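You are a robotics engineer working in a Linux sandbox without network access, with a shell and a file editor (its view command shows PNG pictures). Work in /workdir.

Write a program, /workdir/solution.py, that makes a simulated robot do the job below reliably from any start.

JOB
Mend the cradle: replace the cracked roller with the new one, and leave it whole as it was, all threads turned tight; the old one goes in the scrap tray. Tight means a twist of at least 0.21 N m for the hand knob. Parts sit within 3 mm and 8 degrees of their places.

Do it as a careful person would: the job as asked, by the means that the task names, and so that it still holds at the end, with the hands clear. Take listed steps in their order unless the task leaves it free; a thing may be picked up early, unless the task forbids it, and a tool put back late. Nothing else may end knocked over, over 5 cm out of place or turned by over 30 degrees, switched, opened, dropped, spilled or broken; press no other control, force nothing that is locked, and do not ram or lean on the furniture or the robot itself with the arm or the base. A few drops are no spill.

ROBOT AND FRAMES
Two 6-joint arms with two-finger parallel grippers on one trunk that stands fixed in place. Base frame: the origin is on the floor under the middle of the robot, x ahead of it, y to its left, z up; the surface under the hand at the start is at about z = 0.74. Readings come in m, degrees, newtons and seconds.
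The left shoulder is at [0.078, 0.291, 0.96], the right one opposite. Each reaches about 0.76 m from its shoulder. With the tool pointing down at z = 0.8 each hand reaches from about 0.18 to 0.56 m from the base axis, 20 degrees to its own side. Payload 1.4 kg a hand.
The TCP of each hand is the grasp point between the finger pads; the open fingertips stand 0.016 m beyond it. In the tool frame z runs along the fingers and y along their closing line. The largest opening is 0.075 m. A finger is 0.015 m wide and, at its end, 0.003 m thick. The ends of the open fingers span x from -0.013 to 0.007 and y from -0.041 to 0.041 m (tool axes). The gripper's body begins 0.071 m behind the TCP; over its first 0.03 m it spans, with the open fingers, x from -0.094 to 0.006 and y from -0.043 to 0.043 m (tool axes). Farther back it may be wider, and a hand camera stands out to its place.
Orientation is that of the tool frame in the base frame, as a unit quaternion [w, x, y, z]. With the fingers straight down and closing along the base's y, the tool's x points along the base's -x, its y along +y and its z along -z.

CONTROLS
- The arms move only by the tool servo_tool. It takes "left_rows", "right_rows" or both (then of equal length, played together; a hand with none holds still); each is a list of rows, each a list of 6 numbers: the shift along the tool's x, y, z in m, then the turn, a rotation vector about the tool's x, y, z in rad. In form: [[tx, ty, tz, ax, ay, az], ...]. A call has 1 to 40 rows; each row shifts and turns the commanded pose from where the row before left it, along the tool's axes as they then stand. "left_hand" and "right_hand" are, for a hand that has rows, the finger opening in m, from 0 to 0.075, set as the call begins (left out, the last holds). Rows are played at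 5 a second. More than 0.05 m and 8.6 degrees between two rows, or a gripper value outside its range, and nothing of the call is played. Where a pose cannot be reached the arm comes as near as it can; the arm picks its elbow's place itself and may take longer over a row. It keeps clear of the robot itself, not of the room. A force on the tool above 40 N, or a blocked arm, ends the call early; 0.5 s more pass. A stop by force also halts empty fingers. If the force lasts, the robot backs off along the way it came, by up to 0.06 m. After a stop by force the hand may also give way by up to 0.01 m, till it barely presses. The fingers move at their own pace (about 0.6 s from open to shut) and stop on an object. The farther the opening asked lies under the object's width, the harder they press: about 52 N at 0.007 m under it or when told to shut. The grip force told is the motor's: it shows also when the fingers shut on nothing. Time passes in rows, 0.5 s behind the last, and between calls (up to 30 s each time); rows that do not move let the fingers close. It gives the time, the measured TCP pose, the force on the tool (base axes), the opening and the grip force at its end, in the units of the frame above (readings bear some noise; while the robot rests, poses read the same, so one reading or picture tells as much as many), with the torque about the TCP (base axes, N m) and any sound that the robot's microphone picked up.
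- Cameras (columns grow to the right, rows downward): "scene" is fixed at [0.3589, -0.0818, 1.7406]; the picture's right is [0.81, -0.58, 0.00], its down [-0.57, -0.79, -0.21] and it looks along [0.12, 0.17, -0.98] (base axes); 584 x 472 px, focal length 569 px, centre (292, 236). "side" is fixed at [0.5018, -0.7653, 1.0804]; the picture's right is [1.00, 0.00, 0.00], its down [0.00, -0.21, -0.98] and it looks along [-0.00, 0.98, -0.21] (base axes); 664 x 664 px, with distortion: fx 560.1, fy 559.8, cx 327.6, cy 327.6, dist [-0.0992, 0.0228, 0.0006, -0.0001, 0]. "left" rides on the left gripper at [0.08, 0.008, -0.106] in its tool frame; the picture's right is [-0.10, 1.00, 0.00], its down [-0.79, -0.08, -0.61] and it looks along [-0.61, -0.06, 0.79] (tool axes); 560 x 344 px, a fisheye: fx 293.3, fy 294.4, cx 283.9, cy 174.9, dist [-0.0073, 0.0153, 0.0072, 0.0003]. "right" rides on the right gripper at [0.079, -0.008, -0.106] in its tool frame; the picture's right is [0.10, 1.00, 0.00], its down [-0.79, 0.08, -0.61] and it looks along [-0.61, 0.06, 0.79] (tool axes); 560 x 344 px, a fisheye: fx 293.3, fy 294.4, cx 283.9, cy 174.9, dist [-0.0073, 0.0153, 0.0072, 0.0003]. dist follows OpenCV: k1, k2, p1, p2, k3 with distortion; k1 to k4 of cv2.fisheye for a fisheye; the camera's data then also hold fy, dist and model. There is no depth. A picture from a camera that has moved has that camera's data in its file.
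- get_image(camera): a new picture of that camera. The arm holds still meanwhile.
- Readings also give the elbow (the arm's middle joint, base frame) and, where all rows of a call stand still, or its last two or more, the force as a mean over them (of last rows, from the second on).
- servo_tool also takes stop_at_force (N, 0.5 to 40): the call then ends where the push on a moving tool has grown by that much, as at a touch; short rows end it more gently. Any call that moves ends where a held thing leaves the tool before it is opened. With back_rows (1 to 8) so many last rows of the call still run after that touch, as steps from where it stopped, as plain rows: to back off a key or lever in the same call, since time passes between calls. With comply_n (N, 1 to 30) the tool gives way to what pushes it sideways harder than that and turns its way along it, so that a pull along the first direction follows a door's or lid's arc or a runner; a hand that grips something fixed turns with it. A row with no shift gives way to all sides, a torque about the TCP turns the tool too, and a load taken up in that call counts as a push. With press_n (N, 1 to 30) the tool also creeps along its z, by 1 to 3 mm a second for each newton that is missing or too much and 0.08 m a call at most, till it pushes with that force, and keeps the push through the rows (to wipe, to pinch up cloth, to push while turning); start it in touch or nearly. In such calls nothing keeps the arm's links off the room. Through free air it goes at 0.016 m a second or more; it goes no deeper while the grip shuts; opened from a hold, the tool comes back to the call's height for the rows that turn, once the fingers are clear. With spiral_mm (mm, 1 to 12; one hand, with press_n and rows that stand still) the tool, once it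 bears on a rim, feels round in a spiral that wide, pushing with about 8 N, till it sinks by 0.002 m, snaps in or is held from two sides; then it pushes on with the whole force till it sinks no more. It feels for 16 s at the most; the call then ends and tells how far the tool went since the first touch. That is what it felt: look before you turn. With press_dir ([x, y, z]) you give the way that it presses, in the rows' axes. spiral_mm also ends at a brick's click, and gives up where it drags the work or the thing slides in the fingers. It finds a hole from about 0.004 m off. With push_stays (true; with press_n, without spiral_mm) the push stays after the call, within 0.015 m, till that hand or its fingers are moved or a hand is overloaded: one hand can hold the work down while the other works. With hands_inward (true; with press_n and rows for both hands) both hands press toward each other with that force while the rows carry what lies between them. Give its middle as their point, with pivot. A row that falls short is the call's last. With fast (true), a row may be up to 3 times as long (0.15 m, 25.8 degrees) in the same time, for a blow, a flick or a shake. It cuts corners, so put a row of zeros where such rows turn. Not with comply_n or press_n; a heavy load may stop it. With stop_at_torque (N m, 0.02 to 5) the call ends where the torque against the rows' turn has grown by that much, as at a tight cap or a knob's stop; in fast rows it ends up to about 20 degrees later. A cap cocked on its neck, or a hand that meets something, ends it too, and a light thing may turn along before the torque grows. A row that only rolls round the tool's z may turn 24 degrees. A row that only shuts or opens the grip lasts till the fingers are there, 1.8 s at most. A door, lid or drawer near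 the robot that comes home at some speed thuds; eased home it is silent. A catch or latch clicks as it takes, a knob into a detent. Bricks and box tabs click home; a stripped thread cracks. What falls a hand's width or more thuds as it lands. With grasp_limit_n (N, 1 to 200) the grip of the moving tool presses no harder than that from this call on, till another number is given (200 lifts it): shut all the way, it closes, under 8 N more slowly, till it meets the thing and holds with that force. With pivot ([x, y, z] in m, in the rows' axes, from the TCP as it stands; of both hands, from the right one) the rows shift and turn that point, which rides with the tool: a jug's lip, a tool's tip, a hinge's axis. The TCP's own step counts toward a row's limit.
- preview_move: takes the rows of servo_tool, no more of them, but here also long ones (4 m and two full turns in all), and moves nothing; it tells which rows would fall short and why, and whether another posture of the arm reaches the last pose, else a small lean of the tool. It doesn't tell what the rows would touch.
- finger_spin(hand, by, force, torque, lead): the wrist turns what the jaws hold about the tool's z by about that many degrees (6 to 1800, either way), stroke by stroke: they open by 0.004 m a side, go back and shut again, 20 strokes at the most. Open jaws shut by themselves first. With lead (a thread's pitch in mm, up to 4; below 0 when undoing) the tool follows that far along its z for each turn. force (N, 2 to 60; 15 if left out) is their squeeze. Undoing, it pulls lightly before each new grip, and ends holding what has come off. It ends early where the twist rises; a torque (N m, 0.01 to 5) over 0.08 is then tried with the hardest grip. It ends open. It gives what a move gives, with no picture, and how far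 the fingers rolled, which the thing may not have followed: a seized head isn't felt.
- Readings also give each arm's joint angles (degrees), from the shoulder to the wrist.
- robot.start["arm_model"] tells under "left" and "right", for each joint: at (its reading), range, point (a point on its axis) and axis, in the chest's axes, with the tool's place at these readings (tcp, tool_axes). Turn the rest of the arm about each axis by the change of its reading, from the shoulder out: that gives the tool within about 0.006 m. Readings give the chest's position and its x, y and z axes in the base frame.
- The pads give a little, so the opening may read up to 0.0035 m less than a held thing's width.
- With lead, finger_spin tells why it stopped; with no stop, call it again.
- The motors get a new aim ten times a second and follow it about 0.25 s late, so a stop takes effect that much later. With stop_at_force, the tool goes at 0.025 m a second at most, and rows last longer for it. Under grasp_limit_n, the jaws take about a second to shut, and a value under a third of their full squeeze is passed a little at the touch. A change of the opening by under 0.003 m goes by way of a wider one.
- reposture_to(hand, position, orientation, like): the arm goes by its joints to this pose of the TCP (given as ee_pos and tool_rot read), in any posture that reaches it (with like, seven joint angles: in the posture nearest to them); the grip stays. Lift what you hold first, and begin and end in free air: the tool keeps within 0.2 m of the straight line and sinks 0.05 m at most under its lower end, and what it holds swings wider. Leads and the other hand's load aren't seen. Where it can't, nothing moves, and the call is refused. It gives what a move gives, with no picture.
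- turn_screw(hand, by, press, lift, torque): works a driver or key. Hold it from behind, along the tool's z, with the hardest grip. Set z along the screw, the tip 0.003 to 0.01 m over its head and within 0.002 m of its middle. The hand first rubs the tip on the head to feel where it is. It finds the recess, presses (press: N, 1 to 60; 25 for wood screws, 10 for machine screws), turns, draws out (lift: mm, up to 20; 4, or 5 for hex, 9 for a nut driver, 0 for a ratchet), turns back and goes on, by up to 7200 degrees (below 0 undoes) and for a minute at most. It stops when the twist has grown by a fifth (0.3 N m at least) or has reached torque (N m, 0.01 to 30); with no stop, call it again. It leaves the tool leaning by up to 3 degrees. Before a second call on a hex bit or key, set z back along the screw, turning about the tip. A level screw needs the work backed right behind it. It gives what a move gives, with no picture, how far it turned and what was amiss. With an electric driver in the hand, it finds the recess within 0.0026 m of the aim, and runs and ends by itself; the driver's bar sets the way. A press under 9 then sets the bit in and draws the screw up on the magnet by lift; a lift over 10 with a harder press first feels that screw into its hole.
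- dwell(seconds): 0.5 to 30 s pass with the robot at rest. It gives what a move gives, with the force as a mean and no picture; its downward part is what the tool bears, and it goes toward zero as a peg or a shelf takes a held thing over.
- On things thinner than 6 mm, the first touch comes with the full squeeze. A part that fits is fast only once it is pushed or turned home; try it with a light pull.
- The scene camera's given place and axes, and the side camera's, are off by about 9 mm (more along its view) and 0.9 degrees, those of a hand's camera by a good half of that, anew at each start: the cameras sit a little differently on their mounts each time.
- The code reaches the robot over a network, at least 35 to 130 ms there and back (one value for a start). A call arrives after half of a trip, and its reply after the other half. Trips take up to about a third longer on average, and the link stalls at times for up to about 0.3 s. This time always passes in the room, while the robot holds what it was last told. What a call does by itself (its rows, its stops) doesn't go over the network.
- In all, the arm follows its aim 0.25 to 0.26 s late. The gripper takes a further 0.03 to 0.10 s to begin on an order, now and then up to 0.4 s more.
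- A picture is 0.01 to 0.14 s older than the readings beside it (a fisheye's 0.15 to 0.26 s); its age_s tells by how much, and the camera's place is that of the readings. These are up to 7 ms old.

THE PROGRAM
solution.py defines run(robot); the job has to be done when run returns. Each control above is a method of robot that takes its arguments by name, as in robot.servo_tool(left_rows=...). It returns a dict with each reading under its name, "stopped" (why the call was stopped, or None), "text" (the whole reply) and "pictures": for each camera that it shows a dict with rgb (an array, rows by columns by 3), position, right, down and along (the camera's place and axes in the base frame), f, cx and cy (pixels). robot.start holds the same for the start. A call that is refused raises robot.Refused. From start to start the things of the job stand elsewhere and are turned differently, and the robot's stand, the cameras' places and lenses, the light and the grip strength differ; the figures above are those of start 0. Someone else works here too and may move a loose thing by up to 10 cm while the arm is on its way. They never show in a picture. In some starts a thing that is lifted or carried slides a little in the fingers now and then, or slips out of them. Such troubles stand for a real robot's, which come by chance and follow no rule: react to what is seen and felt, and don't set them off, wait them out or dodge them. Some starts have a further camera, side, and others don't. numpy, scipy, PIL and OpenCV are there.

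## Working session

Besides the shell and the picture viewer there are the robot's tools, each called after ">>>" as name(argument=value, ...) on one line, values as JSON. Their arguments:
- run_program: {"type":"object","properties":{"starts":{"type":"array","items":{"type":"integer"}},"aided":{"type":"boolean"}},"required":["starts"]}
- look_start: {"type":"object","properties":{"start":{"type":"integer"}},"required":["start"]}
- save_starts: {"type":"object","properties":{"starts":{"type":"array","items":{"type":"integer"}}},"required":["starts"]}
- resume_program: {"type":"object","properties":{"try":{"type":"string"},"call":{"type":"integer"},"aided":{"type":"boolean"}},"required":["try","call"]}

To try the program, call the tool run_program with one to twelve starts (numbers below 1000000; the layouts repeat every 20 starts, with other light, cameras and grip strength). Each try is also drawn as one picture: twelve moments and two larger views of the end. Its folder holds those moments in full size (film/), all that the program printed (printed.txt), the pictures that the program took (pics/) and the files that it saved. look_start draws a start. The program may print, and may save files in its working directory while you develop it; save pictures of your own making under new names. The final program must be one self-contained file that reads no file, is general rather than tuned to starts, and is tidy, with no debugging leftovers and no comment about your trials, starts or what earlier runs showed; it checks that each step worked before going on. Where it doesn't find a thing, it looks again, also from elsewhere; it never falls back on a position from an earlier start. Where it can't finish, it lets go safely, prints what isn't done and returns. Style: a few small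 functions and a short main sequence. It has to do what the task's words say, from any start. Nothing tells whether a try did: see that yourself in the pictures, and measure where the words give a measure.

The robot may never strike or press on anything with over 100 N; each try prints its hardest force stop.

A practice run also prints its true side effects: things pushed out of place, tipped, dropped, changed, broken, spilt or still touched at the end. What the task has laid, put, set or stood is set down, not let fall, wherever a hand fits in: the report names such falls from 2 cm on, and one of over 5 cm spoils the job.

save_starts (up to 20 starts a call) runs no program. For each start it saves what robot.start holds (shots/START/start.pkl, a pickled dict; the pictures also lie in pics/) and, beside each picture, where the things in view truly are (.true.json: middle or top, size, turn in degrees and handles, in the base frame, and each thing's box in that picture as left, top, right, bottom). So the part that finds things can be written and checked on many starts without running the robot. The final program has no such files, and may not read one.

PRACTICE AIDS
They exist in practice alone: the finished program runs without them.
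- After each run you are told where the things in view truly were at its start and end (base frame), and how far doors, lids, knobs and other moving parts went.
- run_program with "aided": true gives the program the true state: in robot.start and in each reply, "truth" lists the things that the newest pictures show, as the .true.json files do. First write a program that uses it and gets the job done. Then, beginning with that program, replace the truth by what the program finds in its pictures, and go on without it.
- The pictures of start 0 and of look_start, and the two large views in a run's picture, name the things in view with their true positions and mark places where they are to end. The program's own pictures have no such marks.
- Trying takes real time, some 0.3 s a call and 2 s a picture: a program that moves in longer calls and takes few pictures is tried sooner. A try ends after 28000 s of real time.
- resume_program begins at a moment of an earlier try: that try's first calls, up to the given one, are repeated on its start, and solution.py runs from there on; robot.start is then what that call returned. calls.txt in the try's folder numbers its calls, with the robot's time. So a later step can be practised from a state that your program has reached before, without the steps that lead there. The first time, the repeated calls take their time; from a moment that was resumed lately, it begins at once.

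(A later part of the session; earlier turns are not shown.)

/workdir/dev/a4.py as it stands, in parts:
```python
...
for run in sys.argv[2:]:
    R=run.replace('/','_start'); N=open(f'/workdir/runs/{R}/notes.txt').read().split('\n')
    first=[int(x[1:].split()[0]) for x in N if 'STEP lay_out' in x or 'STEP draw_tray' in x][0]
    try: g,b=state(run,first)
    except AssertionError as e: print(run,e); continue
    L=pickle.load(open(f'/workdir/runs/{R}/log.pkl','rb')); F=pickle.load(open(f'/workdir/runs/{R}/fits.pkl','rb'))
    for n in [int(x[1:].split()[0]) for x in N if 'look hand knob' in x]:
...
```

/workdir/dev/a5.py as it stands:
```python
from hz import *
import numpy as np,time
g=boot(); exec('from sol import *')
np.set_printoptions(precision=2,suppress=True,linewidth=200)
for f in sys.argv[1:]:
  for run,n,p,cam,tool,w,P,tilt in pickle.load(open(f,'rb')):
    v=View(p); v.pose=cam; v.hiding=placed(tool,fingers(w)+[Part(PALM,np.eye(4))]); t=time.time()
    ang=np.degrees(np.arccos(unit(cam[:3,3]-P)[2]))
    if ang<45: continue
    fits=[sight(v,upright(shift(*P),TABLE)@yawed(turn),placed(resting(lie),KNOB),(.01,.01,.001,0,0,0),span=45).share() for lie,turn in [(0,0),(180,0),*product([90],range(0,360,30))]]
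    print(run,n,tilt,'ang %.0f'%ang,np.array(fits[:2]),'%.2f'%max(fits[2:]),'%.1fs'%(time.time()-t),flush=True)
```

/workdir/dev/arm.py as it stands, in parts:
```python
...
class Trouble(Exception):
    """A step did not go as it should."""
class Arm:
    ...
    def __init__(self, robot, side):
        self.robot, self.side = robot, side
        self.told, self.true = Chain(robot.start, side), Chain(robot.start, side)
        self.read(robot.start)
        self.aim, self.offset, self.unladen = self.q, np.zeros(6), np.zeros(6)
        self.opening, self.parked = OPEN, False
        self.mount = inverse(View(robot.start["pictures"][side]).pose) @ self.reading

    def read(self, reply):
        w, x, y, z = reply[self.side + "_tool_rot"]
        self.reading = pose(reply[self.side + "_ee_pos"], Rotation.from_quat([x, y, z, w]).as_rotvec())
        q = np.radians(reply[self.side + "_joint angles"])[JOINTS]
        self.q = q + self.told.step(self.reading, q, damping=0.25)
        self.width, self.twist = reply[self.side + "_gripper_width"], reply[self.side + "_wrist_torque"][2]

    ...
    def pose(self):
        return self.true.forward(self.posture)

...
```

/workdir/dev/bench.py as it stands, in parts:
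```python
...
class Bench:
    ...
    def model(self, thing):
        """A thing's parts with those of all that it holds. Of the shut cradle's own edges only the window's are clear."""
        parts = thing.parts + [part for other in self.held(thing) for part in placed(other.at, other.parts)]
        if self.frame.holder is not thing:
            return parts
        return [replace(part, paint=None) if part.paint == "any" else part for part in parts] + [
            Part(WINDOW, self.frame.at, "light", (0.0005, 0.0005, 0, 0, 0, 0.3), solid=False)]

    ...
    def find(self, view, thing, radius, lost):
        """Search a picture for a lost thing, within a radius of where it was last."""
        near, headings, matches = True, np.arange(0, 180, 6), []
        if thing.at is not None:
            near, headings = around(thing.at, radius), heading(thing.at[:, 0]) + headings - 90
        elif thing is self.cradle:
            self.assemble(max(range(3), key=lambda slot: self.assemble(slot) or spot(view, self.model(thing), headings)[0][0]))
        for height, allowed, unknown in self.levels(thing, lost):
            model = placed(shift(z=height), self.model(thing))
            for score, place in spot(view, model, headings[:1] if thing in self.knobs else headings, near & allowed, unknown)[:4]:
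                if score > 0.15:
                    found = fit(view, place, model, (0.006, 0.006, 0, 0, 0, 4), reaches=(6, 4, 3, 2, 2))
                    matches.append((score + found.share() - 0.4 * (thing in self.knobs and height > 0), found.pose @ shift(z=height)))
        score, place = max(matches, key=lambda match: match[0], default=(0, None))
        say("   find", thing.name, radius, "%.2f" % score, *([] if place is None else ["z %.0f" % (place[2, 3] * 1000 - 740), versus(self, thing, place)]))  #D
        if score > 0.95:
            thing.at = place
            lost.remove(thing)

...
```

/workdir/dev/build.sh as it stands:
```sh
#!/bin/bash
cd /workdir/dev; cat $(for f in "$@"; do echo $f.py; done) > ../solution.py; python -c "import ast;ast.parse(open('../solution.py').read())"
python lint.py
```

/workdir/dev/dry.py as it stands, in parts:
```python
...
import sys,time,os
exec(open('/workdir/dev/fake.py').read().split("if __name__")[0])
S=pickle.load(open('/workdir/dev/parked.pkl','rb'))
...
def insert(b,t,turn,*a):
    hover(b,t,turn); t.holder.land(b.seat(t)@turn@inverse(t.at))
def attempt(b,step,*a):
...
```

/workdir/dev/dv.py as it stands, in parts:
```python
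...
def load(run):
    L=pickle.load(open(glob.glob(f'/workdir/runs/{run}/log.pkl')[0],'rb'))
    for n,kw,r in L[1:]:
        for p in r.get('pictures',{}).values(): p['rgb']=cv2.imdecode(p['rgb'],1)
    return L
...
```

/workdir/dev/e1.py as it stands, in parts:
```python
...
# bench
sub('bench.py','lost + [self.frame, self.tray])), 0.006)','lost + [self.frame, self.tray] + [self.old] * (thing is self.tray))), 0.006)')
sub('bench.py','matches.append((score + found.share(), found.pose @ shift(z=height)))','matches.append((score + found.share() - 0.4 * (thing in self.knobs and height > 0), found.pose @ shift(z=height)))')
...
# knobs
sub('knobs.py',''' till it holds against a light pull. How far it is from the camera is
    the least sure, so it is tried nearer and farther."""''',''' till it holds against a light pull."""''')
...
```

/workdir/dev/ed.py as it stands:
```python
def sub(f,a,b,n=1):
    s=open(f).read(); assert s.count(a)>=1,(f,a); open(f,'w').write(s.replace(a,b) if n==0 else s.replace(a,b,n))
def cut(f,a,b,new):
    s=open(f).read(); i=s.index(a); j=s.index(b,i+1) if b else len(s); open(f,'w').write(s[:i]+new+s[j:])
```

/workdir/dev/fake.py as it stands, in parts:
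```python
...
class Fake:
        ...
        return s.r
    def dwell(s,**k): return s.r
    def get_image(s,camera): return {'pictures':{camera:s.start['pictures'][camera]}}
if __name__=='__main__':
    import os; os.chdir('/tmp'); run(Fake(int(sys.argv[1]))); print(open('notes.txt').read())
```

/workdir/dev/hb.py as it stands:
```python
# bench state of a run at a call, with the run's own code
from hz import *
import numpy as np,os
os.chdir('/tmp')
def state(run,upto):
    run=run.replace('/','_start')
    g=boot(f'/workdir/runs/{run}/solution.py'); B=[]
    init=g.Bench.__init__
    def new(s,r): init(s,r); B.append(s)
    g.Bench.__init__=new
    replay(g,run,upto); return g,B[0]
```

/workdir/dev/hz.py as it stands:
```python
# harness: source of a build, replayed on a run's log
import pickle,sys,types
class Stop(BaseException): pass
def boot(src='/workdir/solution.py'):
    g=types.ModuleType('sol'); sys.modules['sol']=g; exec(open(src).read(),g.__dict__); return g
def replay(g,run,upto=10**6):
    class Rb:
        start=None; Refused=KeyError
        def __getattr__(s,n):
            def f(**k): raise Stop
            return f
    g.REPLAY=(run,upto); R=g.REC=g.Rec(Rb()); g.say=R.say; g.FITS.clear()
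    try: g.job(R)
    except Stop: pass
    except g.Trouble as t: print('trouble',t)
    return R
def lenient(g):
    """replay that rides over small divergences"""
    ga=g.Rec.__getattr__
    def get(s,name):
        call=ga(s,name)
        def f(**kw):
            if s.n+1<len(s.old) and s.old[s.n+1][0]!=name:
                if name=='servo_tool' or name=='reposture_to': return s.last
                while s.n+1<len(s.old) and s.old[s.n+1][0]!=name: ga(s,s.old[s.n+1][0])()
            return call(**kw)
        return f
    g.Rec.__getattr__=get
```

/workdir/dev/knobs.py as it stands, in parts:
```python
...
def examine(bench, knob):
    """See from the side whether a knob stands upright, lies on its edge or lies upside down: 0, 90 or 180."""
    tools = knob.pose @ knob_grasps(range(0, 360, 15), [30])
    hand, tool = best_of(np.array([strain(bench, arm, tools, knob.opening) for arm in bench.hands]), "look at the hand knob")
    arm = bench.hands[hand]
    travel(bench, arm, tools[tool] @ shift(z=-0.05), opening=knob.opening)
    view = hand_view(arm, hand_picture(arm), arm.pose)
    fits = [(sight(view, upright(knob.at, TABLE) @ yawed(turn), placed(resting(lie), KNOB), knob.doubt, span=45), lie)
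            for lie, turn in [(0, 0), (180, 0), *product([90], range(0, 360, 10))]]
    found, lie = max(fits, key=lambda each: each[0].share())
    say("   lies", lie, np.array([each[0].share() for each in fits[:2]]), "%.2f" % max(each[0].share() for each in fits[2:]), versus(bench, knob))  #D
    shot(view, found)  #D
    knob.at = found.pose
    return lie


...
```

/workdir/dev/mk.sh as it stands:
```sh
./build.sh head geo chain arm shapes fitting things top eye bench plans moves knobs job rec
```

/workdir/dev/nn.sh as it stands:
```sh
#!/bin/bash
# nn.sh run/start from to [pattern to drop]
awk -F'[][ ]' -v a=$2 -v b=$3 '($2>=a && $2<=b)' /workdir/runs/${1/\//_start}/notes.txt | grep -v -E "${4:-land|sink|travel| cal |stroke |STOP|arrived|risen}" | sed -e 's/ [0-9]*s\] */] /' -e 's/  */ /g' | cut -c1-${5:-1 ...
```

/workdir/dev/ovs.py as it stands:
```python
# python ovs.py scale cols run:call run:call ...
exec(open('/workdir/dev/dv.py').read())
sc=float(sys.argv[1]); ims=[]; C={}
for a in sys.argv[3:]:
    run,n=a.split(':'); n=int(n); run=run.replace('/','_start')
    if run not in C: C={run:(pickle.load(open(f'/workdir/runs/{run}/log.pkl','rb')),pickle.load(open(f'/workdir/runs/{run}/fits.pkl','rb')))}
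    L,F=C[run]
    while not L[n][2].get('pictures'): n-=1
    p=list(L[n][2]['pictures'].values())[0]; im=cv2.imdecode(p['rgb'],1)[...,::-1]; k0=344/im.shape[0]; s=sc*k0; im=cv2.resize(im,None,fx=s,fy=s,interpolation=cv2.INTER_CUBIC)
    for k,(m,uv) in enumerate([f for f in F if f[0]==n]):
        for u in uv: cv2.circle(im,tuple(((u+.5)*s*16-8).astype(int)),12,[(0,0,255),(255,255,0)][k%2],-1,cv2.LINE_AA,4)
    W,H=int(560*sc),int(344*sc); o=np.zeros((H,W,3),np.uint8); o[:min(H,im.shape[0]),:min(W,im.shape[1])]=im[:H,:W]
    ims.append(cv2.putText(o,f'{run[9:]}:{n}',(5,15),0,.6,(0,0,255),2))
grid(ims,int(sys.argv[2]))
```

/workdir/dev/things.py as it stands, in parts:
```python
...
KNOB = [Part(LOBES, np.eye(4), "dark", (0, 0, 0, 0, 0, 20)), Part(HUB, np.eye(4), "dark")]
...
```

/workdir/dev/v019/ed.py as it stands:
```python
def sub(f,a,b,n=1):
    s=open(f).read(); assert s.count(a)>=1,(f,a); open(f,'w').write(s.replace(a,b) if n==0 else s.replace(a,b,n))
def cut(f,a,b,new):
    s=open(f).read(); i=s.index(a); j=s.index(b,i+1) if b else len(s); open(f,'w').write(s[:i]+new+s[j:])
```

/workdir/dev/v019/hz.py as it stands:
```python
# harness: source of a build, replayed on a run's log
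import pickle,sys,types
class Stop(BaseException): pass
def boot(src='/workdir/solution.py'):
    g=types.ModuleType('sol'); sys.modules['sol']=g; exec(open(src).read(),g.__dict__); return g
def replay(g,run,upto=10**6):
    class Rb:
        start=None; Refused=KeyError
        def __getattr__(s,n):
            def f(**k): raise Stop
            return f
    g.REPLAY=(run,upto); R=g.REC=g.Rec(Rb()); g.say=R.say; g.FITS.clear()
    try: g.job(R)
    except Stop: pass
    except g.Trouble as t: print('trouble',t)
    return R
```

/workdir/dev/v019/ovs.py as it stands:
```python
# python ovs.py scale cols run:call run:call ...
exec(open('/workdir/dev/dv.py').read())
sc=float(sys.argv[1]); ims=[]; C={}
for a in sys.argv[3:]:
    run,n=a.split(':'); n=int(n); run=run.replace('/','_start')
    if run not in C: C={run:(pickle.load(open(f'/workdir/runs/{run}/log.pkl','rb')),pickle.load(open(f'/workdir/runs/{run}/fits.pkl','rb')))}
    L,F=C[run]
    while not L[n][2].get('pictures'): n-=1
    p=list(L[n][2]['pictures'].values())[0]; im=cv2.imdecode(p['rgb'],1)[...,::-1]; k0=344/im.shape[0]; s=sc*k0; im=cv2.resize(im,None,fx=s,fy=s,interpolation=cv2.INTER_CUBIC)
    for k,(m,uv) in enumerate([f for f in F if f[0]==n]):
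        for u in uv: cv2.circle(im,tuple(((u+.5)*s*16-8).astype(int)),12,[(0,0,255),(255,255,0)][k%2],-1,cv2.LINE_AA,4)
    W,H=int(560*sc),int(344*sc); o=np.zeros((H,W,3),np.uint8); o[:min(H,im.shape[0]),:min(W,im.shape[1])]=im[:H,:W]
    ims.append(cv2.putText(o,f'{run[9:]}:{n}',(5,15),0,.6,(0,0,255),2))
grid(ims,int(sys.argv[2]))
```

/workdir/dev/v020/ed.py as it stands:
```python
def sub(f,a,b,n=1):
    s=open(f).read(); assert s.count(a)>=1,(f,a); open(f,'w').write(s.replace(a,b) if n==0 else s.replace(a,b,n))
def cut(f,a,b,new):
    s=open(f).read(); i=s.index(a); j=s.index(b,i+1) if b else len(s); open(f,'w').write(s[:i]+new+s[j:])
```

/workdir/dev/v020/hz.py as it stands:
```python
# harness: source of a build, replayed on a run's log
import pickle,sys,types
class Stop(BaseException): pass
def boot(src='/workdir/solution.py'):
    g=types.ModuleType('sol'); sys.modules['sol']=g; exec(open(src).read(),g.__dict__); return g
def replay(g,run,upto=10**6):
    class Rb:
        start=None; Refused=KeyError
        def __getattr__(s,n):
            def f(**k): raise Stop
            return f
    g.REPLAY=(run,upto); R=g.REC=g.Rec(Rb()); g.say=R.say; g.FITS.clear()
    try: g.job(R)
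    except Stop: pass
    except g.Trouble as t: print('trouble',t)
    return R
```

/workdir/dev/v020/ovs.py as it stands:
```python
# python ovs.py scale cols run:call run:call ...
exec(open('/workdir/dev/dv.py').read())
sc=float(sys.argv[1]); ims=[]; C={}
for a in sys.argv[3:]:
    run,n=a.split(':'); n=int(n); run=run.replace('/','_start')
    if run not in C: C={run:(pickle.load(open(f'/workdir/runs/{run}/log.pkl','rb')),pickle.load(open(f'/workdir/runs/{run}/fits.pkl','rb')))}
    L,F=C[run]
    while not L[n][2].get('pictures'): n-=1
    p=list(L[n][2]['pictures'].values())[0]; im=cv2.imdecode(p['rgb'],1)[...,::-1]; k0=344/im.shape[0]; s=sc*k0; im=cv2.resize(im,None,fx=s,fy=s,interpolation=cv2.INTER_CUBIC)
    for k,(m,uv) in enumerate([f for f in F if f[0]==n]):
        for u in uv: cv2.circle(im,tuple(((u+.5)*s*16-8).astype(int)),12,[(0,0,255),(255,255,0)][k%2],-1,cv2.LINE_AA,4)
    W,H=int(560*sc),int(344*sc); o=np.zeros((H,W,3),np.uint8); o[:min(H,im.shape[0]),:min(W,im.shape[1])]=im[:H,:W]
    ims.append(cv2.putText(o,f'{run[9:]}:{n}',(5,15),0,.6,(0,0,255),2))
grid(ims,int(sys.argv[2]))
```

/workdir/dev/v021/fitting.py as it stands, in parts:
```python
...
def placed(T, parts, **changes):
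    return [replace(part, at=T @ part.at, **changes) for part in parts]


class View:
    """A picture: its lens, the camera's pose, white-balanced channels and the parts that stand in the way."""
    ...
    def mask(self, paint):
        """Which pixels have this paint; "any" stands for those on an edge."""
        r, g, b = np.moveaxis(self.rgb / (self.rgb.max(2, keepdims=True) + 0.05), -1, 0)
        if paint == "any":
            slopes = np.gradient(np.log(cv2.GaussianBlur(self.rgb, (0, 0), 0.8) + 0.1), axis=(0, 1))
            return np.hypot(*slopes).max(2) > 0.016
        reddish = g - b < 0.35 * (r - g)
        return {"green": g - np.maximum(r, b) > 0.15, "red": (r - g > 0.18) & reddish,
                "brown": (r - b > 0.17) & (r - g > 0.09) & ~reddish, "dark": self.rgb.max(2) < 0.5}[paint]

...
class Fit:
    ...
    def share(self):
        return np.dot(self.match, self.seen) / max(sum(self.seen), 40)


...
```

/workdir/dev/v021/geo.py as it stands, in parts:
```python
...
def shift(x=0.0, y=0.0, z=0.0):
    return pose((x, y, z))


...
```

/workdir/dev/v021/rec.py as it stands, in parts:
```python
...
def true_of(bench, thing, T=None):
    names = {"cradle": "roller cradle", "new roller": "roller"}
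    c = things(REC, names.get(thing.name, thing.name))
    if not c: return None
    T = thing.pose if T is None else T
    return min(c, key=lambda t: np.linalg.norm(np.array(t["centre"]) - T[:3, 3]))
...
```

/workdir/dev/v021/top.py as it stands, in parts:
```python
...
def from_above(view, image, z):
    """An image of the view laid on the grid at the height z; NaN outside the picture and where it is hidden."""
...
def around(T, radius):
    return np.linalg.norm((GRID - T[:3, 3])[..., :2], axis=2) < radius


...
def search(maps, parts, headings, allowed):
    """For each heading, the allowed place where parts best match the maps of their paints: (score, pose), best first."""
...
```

```bash
cd /workdir/dev; grep -c travel ../runs/022_start*/notes.txt; grep -h sync ../runs/022_start*/notes.txt | cut -c1-100 | shuf -n 24 --random-source=ed.py;  grep -c sync ../runs/022_start*/notes.txt; grep -A3 -m3 reposture ../runs/022_start26/calls.txt | cut -c1-120
```

```text
../runs/022_start23/notes.txt:37
../runs/022_start26/notes.txt:37
../runs/022_start29/notes.txt:31
../runs/022_start30/notes.txt:30
[45 86s]       sync0 [-0.1  -3.1   1.5  -0.42  0.21 -0.32]
[388 654s]       sync0 [ 2.8  -2.    1.7  -0.24 -0.28  0.07]
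[236 400s]       sync0 [-4.7  -2.1  -0.9   0.37  0.46 -0.16]
[64 112s]       sync [-0.8  -0.4  -2.8  -0.17  0.22  0.1 ]
[1 1s]       sync0 [ 1.2  -2.4  -0.2  -0.46 -0.34 -0.  ]
[318 531s]       sync0 [-0.1   2.8   0.3  -0.6  -0.54 -0.73]
[4 9s]       sync0 [ 5.4   2.8  -0.7   0.81 -1.14 -0.12]
[43 82s]       sync0 [-2.8   2.8  -0.7  -0.02  0.16 -0.25]
[81 140s]       sync0 [-1.1   4.    2.1   0.66  0.1   0.16]
[10 29s]       sync [ 0.5  -0.3   2.3  -0.04 -0.11  0.11]
[83 148s]       sync [ 2.   -1.4   2.2  -0.21 -0.53  0.  ]
[213 368s]       sync0 [ 0.6  -0.3   2.7  -0.15 -0.47 -0.25]
[38 85s]       sync0 [-0.8  -2.7   4.8  -1.38 -0.04 -0.41]
[45 90s]       sync [ 1.7   1.6   2.4   0.31 -0.51  0.02]
[239 413s]       sync [-1.4   4.8  -7.1   0.74  0.23  0.03]
[328 553s]       sync0 [-0.6   1.7   2.5   0.72 -0.15  0.32]
../runs/022_start23/notes.txt:3
../runs/022_start26/notes.txt:5
../runs/022_start29/notes.txt:7
../runs/022_start30/notes.txt:1
1 1.1 s reposture_to
2 8.9 s servo_tool
3 9.8 s reposture_to
4 10.6 s reposture_to
5 16.1 s servo_tool
6 16.9 s reposture_to
7 17.1 s get_image
```

```bash
cd /workdir/dev; ./nn.sh 022/29 281 293 'zzz' 130; python - <<'E'
import pickle,numpy as np
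np.set_printoptions(precision=1,suppress=True)
L=pickle.load(open('/workdir/runs/022_start29/log.pkl','rb'))
for i in range(282,293):
    n,kw,r=L[i]
    if 'left_ee_pos' in r: print(i,n,len(kw.get('left_rows',[])),np.array(r['left_ee_pos'])*1000,r['left_wrist_force'],r['left_gripper_width'],np.array(r['left_joint angles']),[(t['centre'],t['tilt']) for t in r.get('truth',[]) if t['name']=='hand knob'][:1])
E
python ovs.py 1.2 2 022/26:314 022/30:284 022/23:304 022/26:242 022/29:281 022/23:299
```

```text
[281] hand hand knob 0.67 58 [-0.99 -0.05 -0.73 -0.02 -0.07 0.03]
[281] lifted | truth-me [ -0. -16.] yaw 89 foot 0.767 tilt 90
[281] plan put the hand knob aside 5.3
[282] travel left [827.55 0. 28.7 ] [317.37 395.55 779.55]
[284] arrived [-3.05 1.07 -4.32 0.02 0.82 0.2 ]
[286] land [-1.36 0.84 -0.29 0.06 0.4 0.06] q3 157
[290] STOP stopped in row 2 (left hand): the force on the tool passed its limit at 40 N (the readings are from after the stop); th
[291] short [-0.34 2.9 -0.01 -0.3 -1.59 0.78]
[291] TROUBLE the left arm stopped in row 2 (left hand): the force on the tool passed its limit at 40 N (the readings are from aft
[291] STEP right
[292] travel left [812.28 0. 27.77] [ 98.3 516.86 1020. ]
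282 reposture_to 0 [355.8 364.4 793.4] [-0.8, 0.4, 1.4] 0.0287 [  8.6  46.5   0.  100.8  57.7 117.8 -51.5] [([0.352, 0.365, 0.788], 90)]
283 servo_tool 31 [308.6 384.  775.6] [-0.3, -0.4, 0.8] 0.0287 [ -2.   11.2   0.  156.5 -13.6 126.5  42.6] [([0.313, 0.386, 0.779], 169)]
284 reposture_to 0 [308.8 384.1 775.7] [0.1, -0.7, 0.8] 0.0287 [ -2.1  11.2   0.  156.5 -13.6 126.5  42.6] [([0.313, 0.386, 0.779], 169)]
285 dwell 0 [308.6 384.2 775.6] [0.1, -0.6, 1.0] 0.0287 [ -2.1  11.2   0.  156.5 -13.6 126.5  42.6] [([0.313, 0.386, 0.779], 169)]
286 servo_tool 7 [310.7 382.3 761.5] [1.2, 0.8, 2.5] 0.0285 [ -1.7  16.1   0.  157.1 -19.5 126.5  42.5] [([0.314, 0.383, 0.761], 170)]
287 servo_tool 2 [309.1 382.6 755.9] [0.5, -0.2, 1.4] 0.0285 [ -1.7  17.7   0.  157.4 -21.4 126.5  42.5] [([0.312, 0.383, 0.756], 170)]
288 servo_tool 2 [310.6 382.6 752.7] [-1.3, -0.3, 3.2] 0.0285 [ -1.6  19.1   0.  157.5 -23.2 126.6  42.5] [([0.314, 0.383, 0.753], 171)]
289 servo_tool 2 [312.8 383.8 752.4] [-2.3, -2.8, 10.3] 0.0285 [ -1.4  19.9   0.  157.5 -24.7 127.5  42.5] [([0.316, 0.385, 0.752], 172)]
290 servo_tool 2 [315.2 385.3 752.3] [-0.8, -1.2, 3.1] 0.0285 [ -0.8  20.9   0.  157.8 -26.9 129.1  42.6] [([0.318, 0.385, 0.752], 173)]
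291 reposture_to 0 [315.4 385.2 752.4] [-0.6, -1.3, 2.5] 0.0285 [ -0.8  20.9   0.  157.8 -26.9 129.1  42.5] [([0.318, 0.385, 0.752], 173)]
292 reposture_to 0 [315.5 385.2 752.5] [-0.9, -0.8, 0.9] 0.0285 [ -0.8  20.9   0.  157.8 -26.9 129.1  42.5] [([0.318, 0.385, 0.752], 173)]
```

View /workdir/v/a.png

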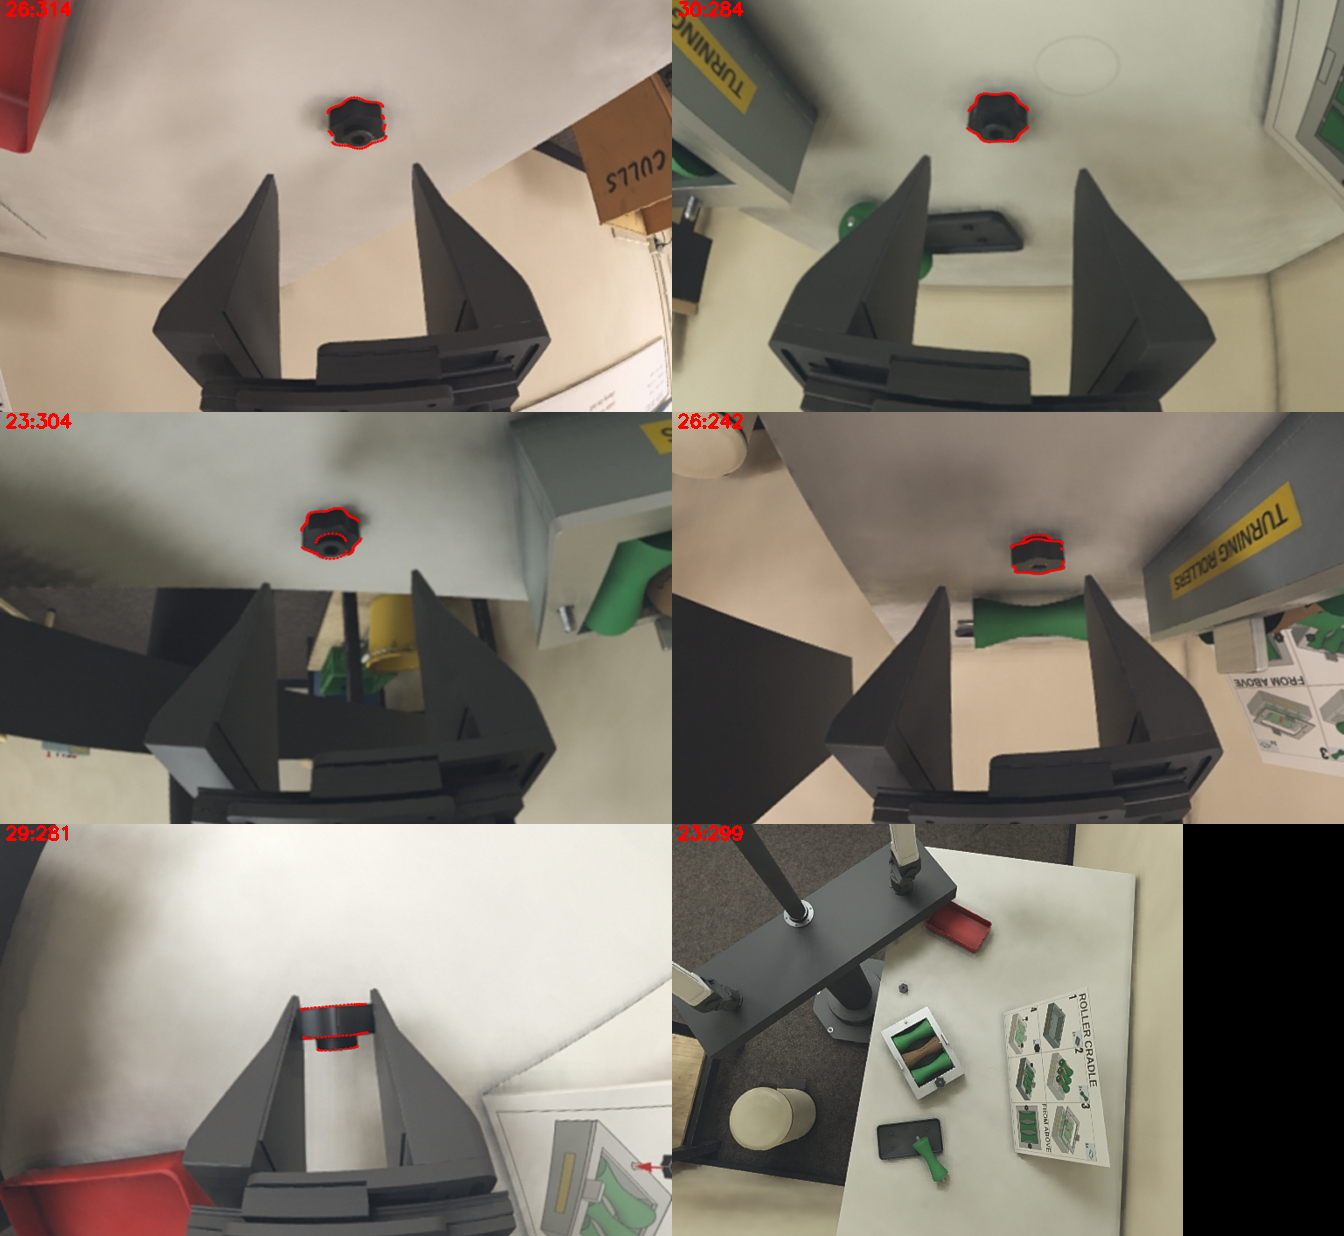

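```bash
cd /workdir/dev; sed -i "s/if 'STEP lay_out' in x or/if 'STEP unscrew' in x or 'STEP lay_out' in x or/" a4.py; (python a4.py /tmp/kv3.pkl 022/23 022/26 >/dev/null &); python a4.py /tmp/kv4.pkl 022/30 022/29; sleep 3; sed -i 's/if ang<45/if ang<62/' a5.py; python a5.py /tmp/kv3.pkl /tmp/kv4.pkl
```

```text
022/30 13
022/29 21
022/23 262 90 ang 75 [0.37 0.39] 0.75 0.6s
022/23 295 180 ang 71 [0.56 0.95] 0.45 0.6s
022/23 336 90 ang 73 [0.37 0.46] 0.82 0.6s
022/23 370 0 ang 71 [0.63 0.55] 0.38 0.6s
022/23 410 90 ang 71 [0.43 0.41] 0.93 0.6s
022/23 455 0 ang 71 [0.76 0.44] 0.40 0.6s
022/26 242 0 ang 72 [0.77 0.58] 0.48 0.6s
022/26 245 0 ang 74 [0.74 0.56] 0.49 0.6s
022/26 275 90 ang 70 [0.36 0.41] 0.99 0.7s
022/26 281 90 ang 76 [0.36 0.35] 0.97 0.7s
022/26 347 90 ang 72 [0.42 0.41] 0.99 0.7s
022/26 362 90 ang 71 [0.43 0.39] 0.97 0.7s
022/26 365 90 ang 75 [0.38 0.34] 0.99 0.7s
022/26 425 90 ang 72 [0.42 0.38] 0.99 0.6s
022/26 456 0 ang 74 [0.8  0.54] 0.54 0.7s
022/30 244 90 ang 73 [0.18 0.21] 0.97 0.6s
022/30 275 180 ang 71 [0.81 1.  ] 0.46 0.6s
022/30 318 90 ang 74 [0.41 0.19] 0.99 0.6s
022/30 334 90 ang 71 [0.42 0.35] 1.00 0.6s
022/30 337 90 ang 75 [0.32 0.25] 0.99 0.6s
022/29 266 90 ang 72 [0.31 0.39] 0.99 0.6s
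022/29 333 0 ang 68 [0.42 0.31] 0.67 0.6s
```

```bash
cd /workdir/dev; cat > e2.py <<'E'
from ed import *
sub('knobs.py','range(0, 360, 15), [30])','range(0, 360, 15), [45])')
sub('knobs.py','tools[tool] @ shift(z=-0.05)','tools[tool] @ shift(z=-0.035)')
sub('knobs.py','''    knob.at = found.pose
    return lie''','''    if found.share() < 0.5:
        raise Trouble("a hand knob is not where it was")
    knob.at = found.pose
    return lie''')
sub('bench.py','matches.append((score + found.share() - 0.4 * (thing in self.knobs and height > 0), found.pose @ shift(z=height)))','matches.append((score + found.share() - discount, found.pose @ shift(z=height)))')
sub('bench.py','''            model = placed(shift(z=height), self.model(thing))
''','''            model = placed(shift(z=height), self.model(thing))
            discount = 0.35 * (thing in self.knobs and (height > 0 or radius > 0.1))    # many a dark spot is like a knob
''')
E
python e2.py; ./mk.sh; cat > a6.py <<'E'
from hz import *
import numpy as np,time,cv2,re
g=boot(); exec('from sol import *')
np.set_printoptions(precision=2,suppress=True,linewidth=200)
for run in sys.argv[1:]:
    R=run.replace('/','_start'); L=pickle.load(open(f'/workdir/runs/{R}/log.pkl','rb')); N=open(f'/workdir/runs/{R}/notes.txt').read().split('\n')
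    for n in sorted({int(x[1:].split()[0]) for x in N if 'find hand knob 0.03' in x})[:2]:
        p=dict(L[n][2]['pictures']['scene']); p['rgb']=cv2.imdecode(p['rgb'],1); v=View(p); out=[]
        K=[t['centre'] for t in L[n][2]['truth'] if t['name']=='hand knob' and .7<t['centre'][2]<.77]
        C=[t['centre'] for t in L[n][2]['truth'] if t['name']=='roller cradle'][0]
        for th in (.5,.6,.7):
            m={'dark':np.nan_to_num(from_above(v,v.rgb.max(2)<th,.75),nan=.3)}
            near=[around(shift(*k),.04) for k in K]
            out.append(([round(float(search(m,KNOB[:1],[0],a)[0][0]),2) for a in near],round(float(search(m,KNOB[:1],[0],~np.any(near+[around(shift(*C),.15)],0)&around(shift(*C),.5))[0][0]),2)))
        print(run,n,out)
E
python a6.py 022/23 022/26 022/29 022/30 020/9 020/0 020/6 021/3 021/18
```

```text
022/23 299 [([0.24], 0.57), ([0.76], 0.68), ([0.83], 0.56)]
022/23 414 [([0.5], 0.57), ([0.56], 0.7), ([0.61], 0.56)]
022/26 309 [([0.82], 0.54), ([0.81], 0.58), ([0.81], 0.55)]
022/26 351 [([0.76], 0.53), ([0.87], 0.58), ([0.83], 0.56)]
022/29 295 [([], 0.59), ([], 0.69), ([], 0.76)]
022/29 296 [([], 0.59), ([], 0.69), ([], 0.76)]
022/30 279 [([0.93], 0.61), ([0.92], 0.64), ([0.85], 0.66)]
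022/30 322 [([0.58], 0.61), ([0.68], 0.63), ([0.83], 0.66)]
020/9 499 [([0.44, 0.85], 0.6), ([0.85, 0.81], 0.65), ([0.8, 0.76], 0.67)]
020/9 547 [([0.44, 0.86], 0.6), ([0.85, 0.81], 0.65), ([0.8, 0.76], 0.68)]
020/0 534 [([0.64, 0.84], 0.57), ([0.51, 0.85], 0.62), ([0.4, 0.8], 0.74)]
020/6 334 [([0.89, 0.84], 0.65), ([0.89, 0.85], 0.72), ([0.86, 0.77], 0.78)]
021/3 646 [([0.28, 0.81], 0.6), ([0.8, 0.82], 0.69), ([0.77, 0.77], 0.61)]
021/18 581 [([0.85, 0.84], 0.66), ([0.85, 0.86], 0.68), ([0.77, 0.79], 0.73)]
```

```bash
cd /workdir/dev; sed -i 's/"dark": self.rgb.max(2) < 0.5}/"dark": self.rgb.max(2) < 0.62}/' fitting.py; ./mk.sh; python - <<'E'
import glob,re
for f in sorted(glob.glob('/workdir/runs/0*/notes.txt')):
    N=open(f).read().split('\n'); last='';k=0;step='';takes=0
    for x in N:
        if '] take ' in x: last=x.split('take ')[1][:14]; takes+=1; t0=x.split()[1]
        if 'STEP' in x: step=x.split('STEP')[1]
        if 'TROUBLE' in x and ('left the tool' in x or 'has slid' in x): print(f[14:26],x.split(']')[0],step,last,'take#',takes,t0,'slid' if 'slid' in x else '')
E
cat >> fake.py <<'E'
E
python - <<'E'
s=open('/workdir/dev/fake.py').read()
s=s.replace("    def dwell(s,**k): return s.r\n","    def dwell(s,**k): return s.r\n    def reposture_to(s,hand,position,orientation,like):\n        s.T[hand]=pose(position,Rotation.from_quat(np.roll(orientation,-1)).as_rotvec()); return s.r\n")
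open('/workdir/dev/fake.py','w').write(s)
E
(python dry.py s 17 > /tmp/d17.txt 2>&1 &); python dry.py s 3 2>&1 | cut -c1-600; sleep 10; cut -c1-600 /tmp/d17.txt
```

```text
016_start0/n [39 111s  lay_new_roller_ready new roller rig take# 1 85s] 
016_start11/ [385 790s  scrap_old_roller cracked roller take# 2 754s] 
016_start12/ [426 842s  put_back new roller rig take# 4 782s] slid
016_start3/n [53 141s  lay_new_roller_ready new roller rig take# 1 112s] 
016_start8/n [599 1256s  screw_on hand knob left take# 6 1094s] 
016_start8/n [669 1418s  screw_on hand knob left take# 6 1094s] 
020_start11/ [484 1053s  scrap_old_roller cracked roller take# 2 1017s] slid
020_start11/ [492 1064s  scrap_old_roller cracked roller take# 2 1017s] 
020_start13/ [685 1333s  start_thread hand knob righ take# 6 1261s] slid
020_start15/ [324 644s  scrap_old_roller cracked roller take# 2 605s] 
020_start3/n [554 1060s  put_back new roller lef take# 4 1036s] 
020_start3/n [1057 1816s  start_thread hand knob left take# 10 1783s] 
020_start6/n [329 607s  scrap_old_roller cracked roller take# 2 581s] 
021_start3/n [641 1140s  scrap_old_roller cracked roller take# 3 1115s] 
021_start6/n [186 339s  unscrew  take# 0 1106s] 
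TypeError: hover() missing 1 required positional argument: 'farther'
3 14s reach scrap tray 0.0; put F aside 3.3; direct 6.7; reach new R 4.8; bring new R nearer 4.8; turn K 5.6; S left 35 -55.0 5.0; put K aside 2.3; turn K 0.0; S left 0 -125.0 55.0; put K aside 0.7; put F aside 3.3; put F aside 3.0; carry cracked R  1.9; put cracked R there 0.0; carry new R  1.1; put new R there 0.5;
TypeError: hover() missing 1 required positional argument: 'farther'
17 12s reach scrap tray 0.0; put F aside 4.8; direct 1.9; turn K 2.1; S right 30 -40.0 80.0; put K aside 2.4; turn K 0.2; S right 5 -65.0 115.0; put K aside 0.8; put F aside 4.8; put F aside 3.8; carry cracked R  4.5; put cracked R there 0.6; carry new R  2.2; put new R there 0.9;
```

```bash
cd /workdir/dev; sed -i 's/hover(b,t,turn);/hover(b,t,turn,0);/' dry.py; (python dry.py s 0 1 2 3 4 5 6 7 8 9 > /tmp/d0.txt 2>&1 &); python dry.py s 10 11 12 13 14 15 16 17 19 > /tmp/d1.txt 2>&1; sleep 20; cat /tmp/d0.txt /tmp/d1.txt | awk '{print $1,$2,NF, $(NF-4),$(NF-3),$(NF-2),$(NF-1),$NF}'; grep -o "[a-zA-Z ]* [1-9][0-9]\.[0-9]\|[a-zA-Z ]* [7-9]\.[0-9]" /tmp/d0.txt /tmp/d1.txt | grep -v "S \|direct"
```

```text
The cradle 4 The cradle is mended. The cradle is mended.
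10 14s 87 -120.0 60.0; reach K 0.1;
The cradle 4 The cradle is mended. The cradle is mended.
11 15s 87 -70.0 -10.0; reach K 1.6;
The cradle 4 The cradle is mended. The cradle is mended.
12 16s 96 -60.0 0.0; reach K 1.4;
The cradle 4 The cradle is mended. The cradle is mended.
13 14s 87 15.0 75.0; reach K 1.8;
The cradle 4 The cradle is mended. The cradle is mended.
14 13s 87 -110.0 70.0; reach K 0.1;
The cradle 4 The cradle is mended. The cradle is mended.
15 13s 87 -80.0 100.0; reach K 0.1;
The cradle 4 The cradle is mended. The cradle is mended.
16 11s 87 -125.0 55.0; reach K 0.1;
The cradle 4 The cradle is mended. The cradle is mended.
17 14s 91 -40.0 80.0; reach K 1.2;
The cradle 4 The cradle is mended. The cradle is mended.
19 12s 87 -110.0 70.0; reach K 0.1;
/tmp/d1.txt: 60.0
/tmp/d1.txt: 60.0
/tmp/d1.txt: turn K 7.2
/tmp/d1.txt: 55.0
/tmp/d1.txt: 55.0
/tmp/d1.txt: turn K 7.2
/tmp/d1.txt: 55.0
/tmp/d1.txt: 55.0
/tmp/d1.txt: 15.0
/tmp/d1.txt: 75.0
/tmp/d1.txt: 55.0
/tmp/d1.txt: 55.0
/tmp/d1.txt: 15.0
/tmp/d1.txt: 75.0
/tmp/d1.txt: 70.0
/tmp/d1.txt: 90.0
/tmp/d1.txt: 90.0
/tmp/d1.txt: 70.0
/tmp/d1.txt: 55.0
/tmp/d1.txt: 55.0
/tmp/d1.txt: 55.0
/tmp/d1.txt: 75.0
/tmp/d1.txt: 75.0
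/tmp/d1.txt: 55.0
/tmp/d1.txt: 80.0
/tmp/d1.txt: 80.0
/tmp/d1.txt: 70.0
/tmp/d1.txt: 90.0
/tmp/d1.txt: 90.0
/tmp/d1.txt: 70.0
```

```bash
cd /workdir/dev; sleep 30; cat /tmp/d0.txt | grep -c mended; grep -v mended /tmp/d0.txt | awk '{print $1,$NF}' | tr '\n' ' '; ./mk.sh
```

```text
10
0 1.4; 1 1.4; 2 0.1; 3 1.4; 4 0.5; 5 0.9; 6 0.1; 7 0.1; 8 1.2; 9 1.4; 
```

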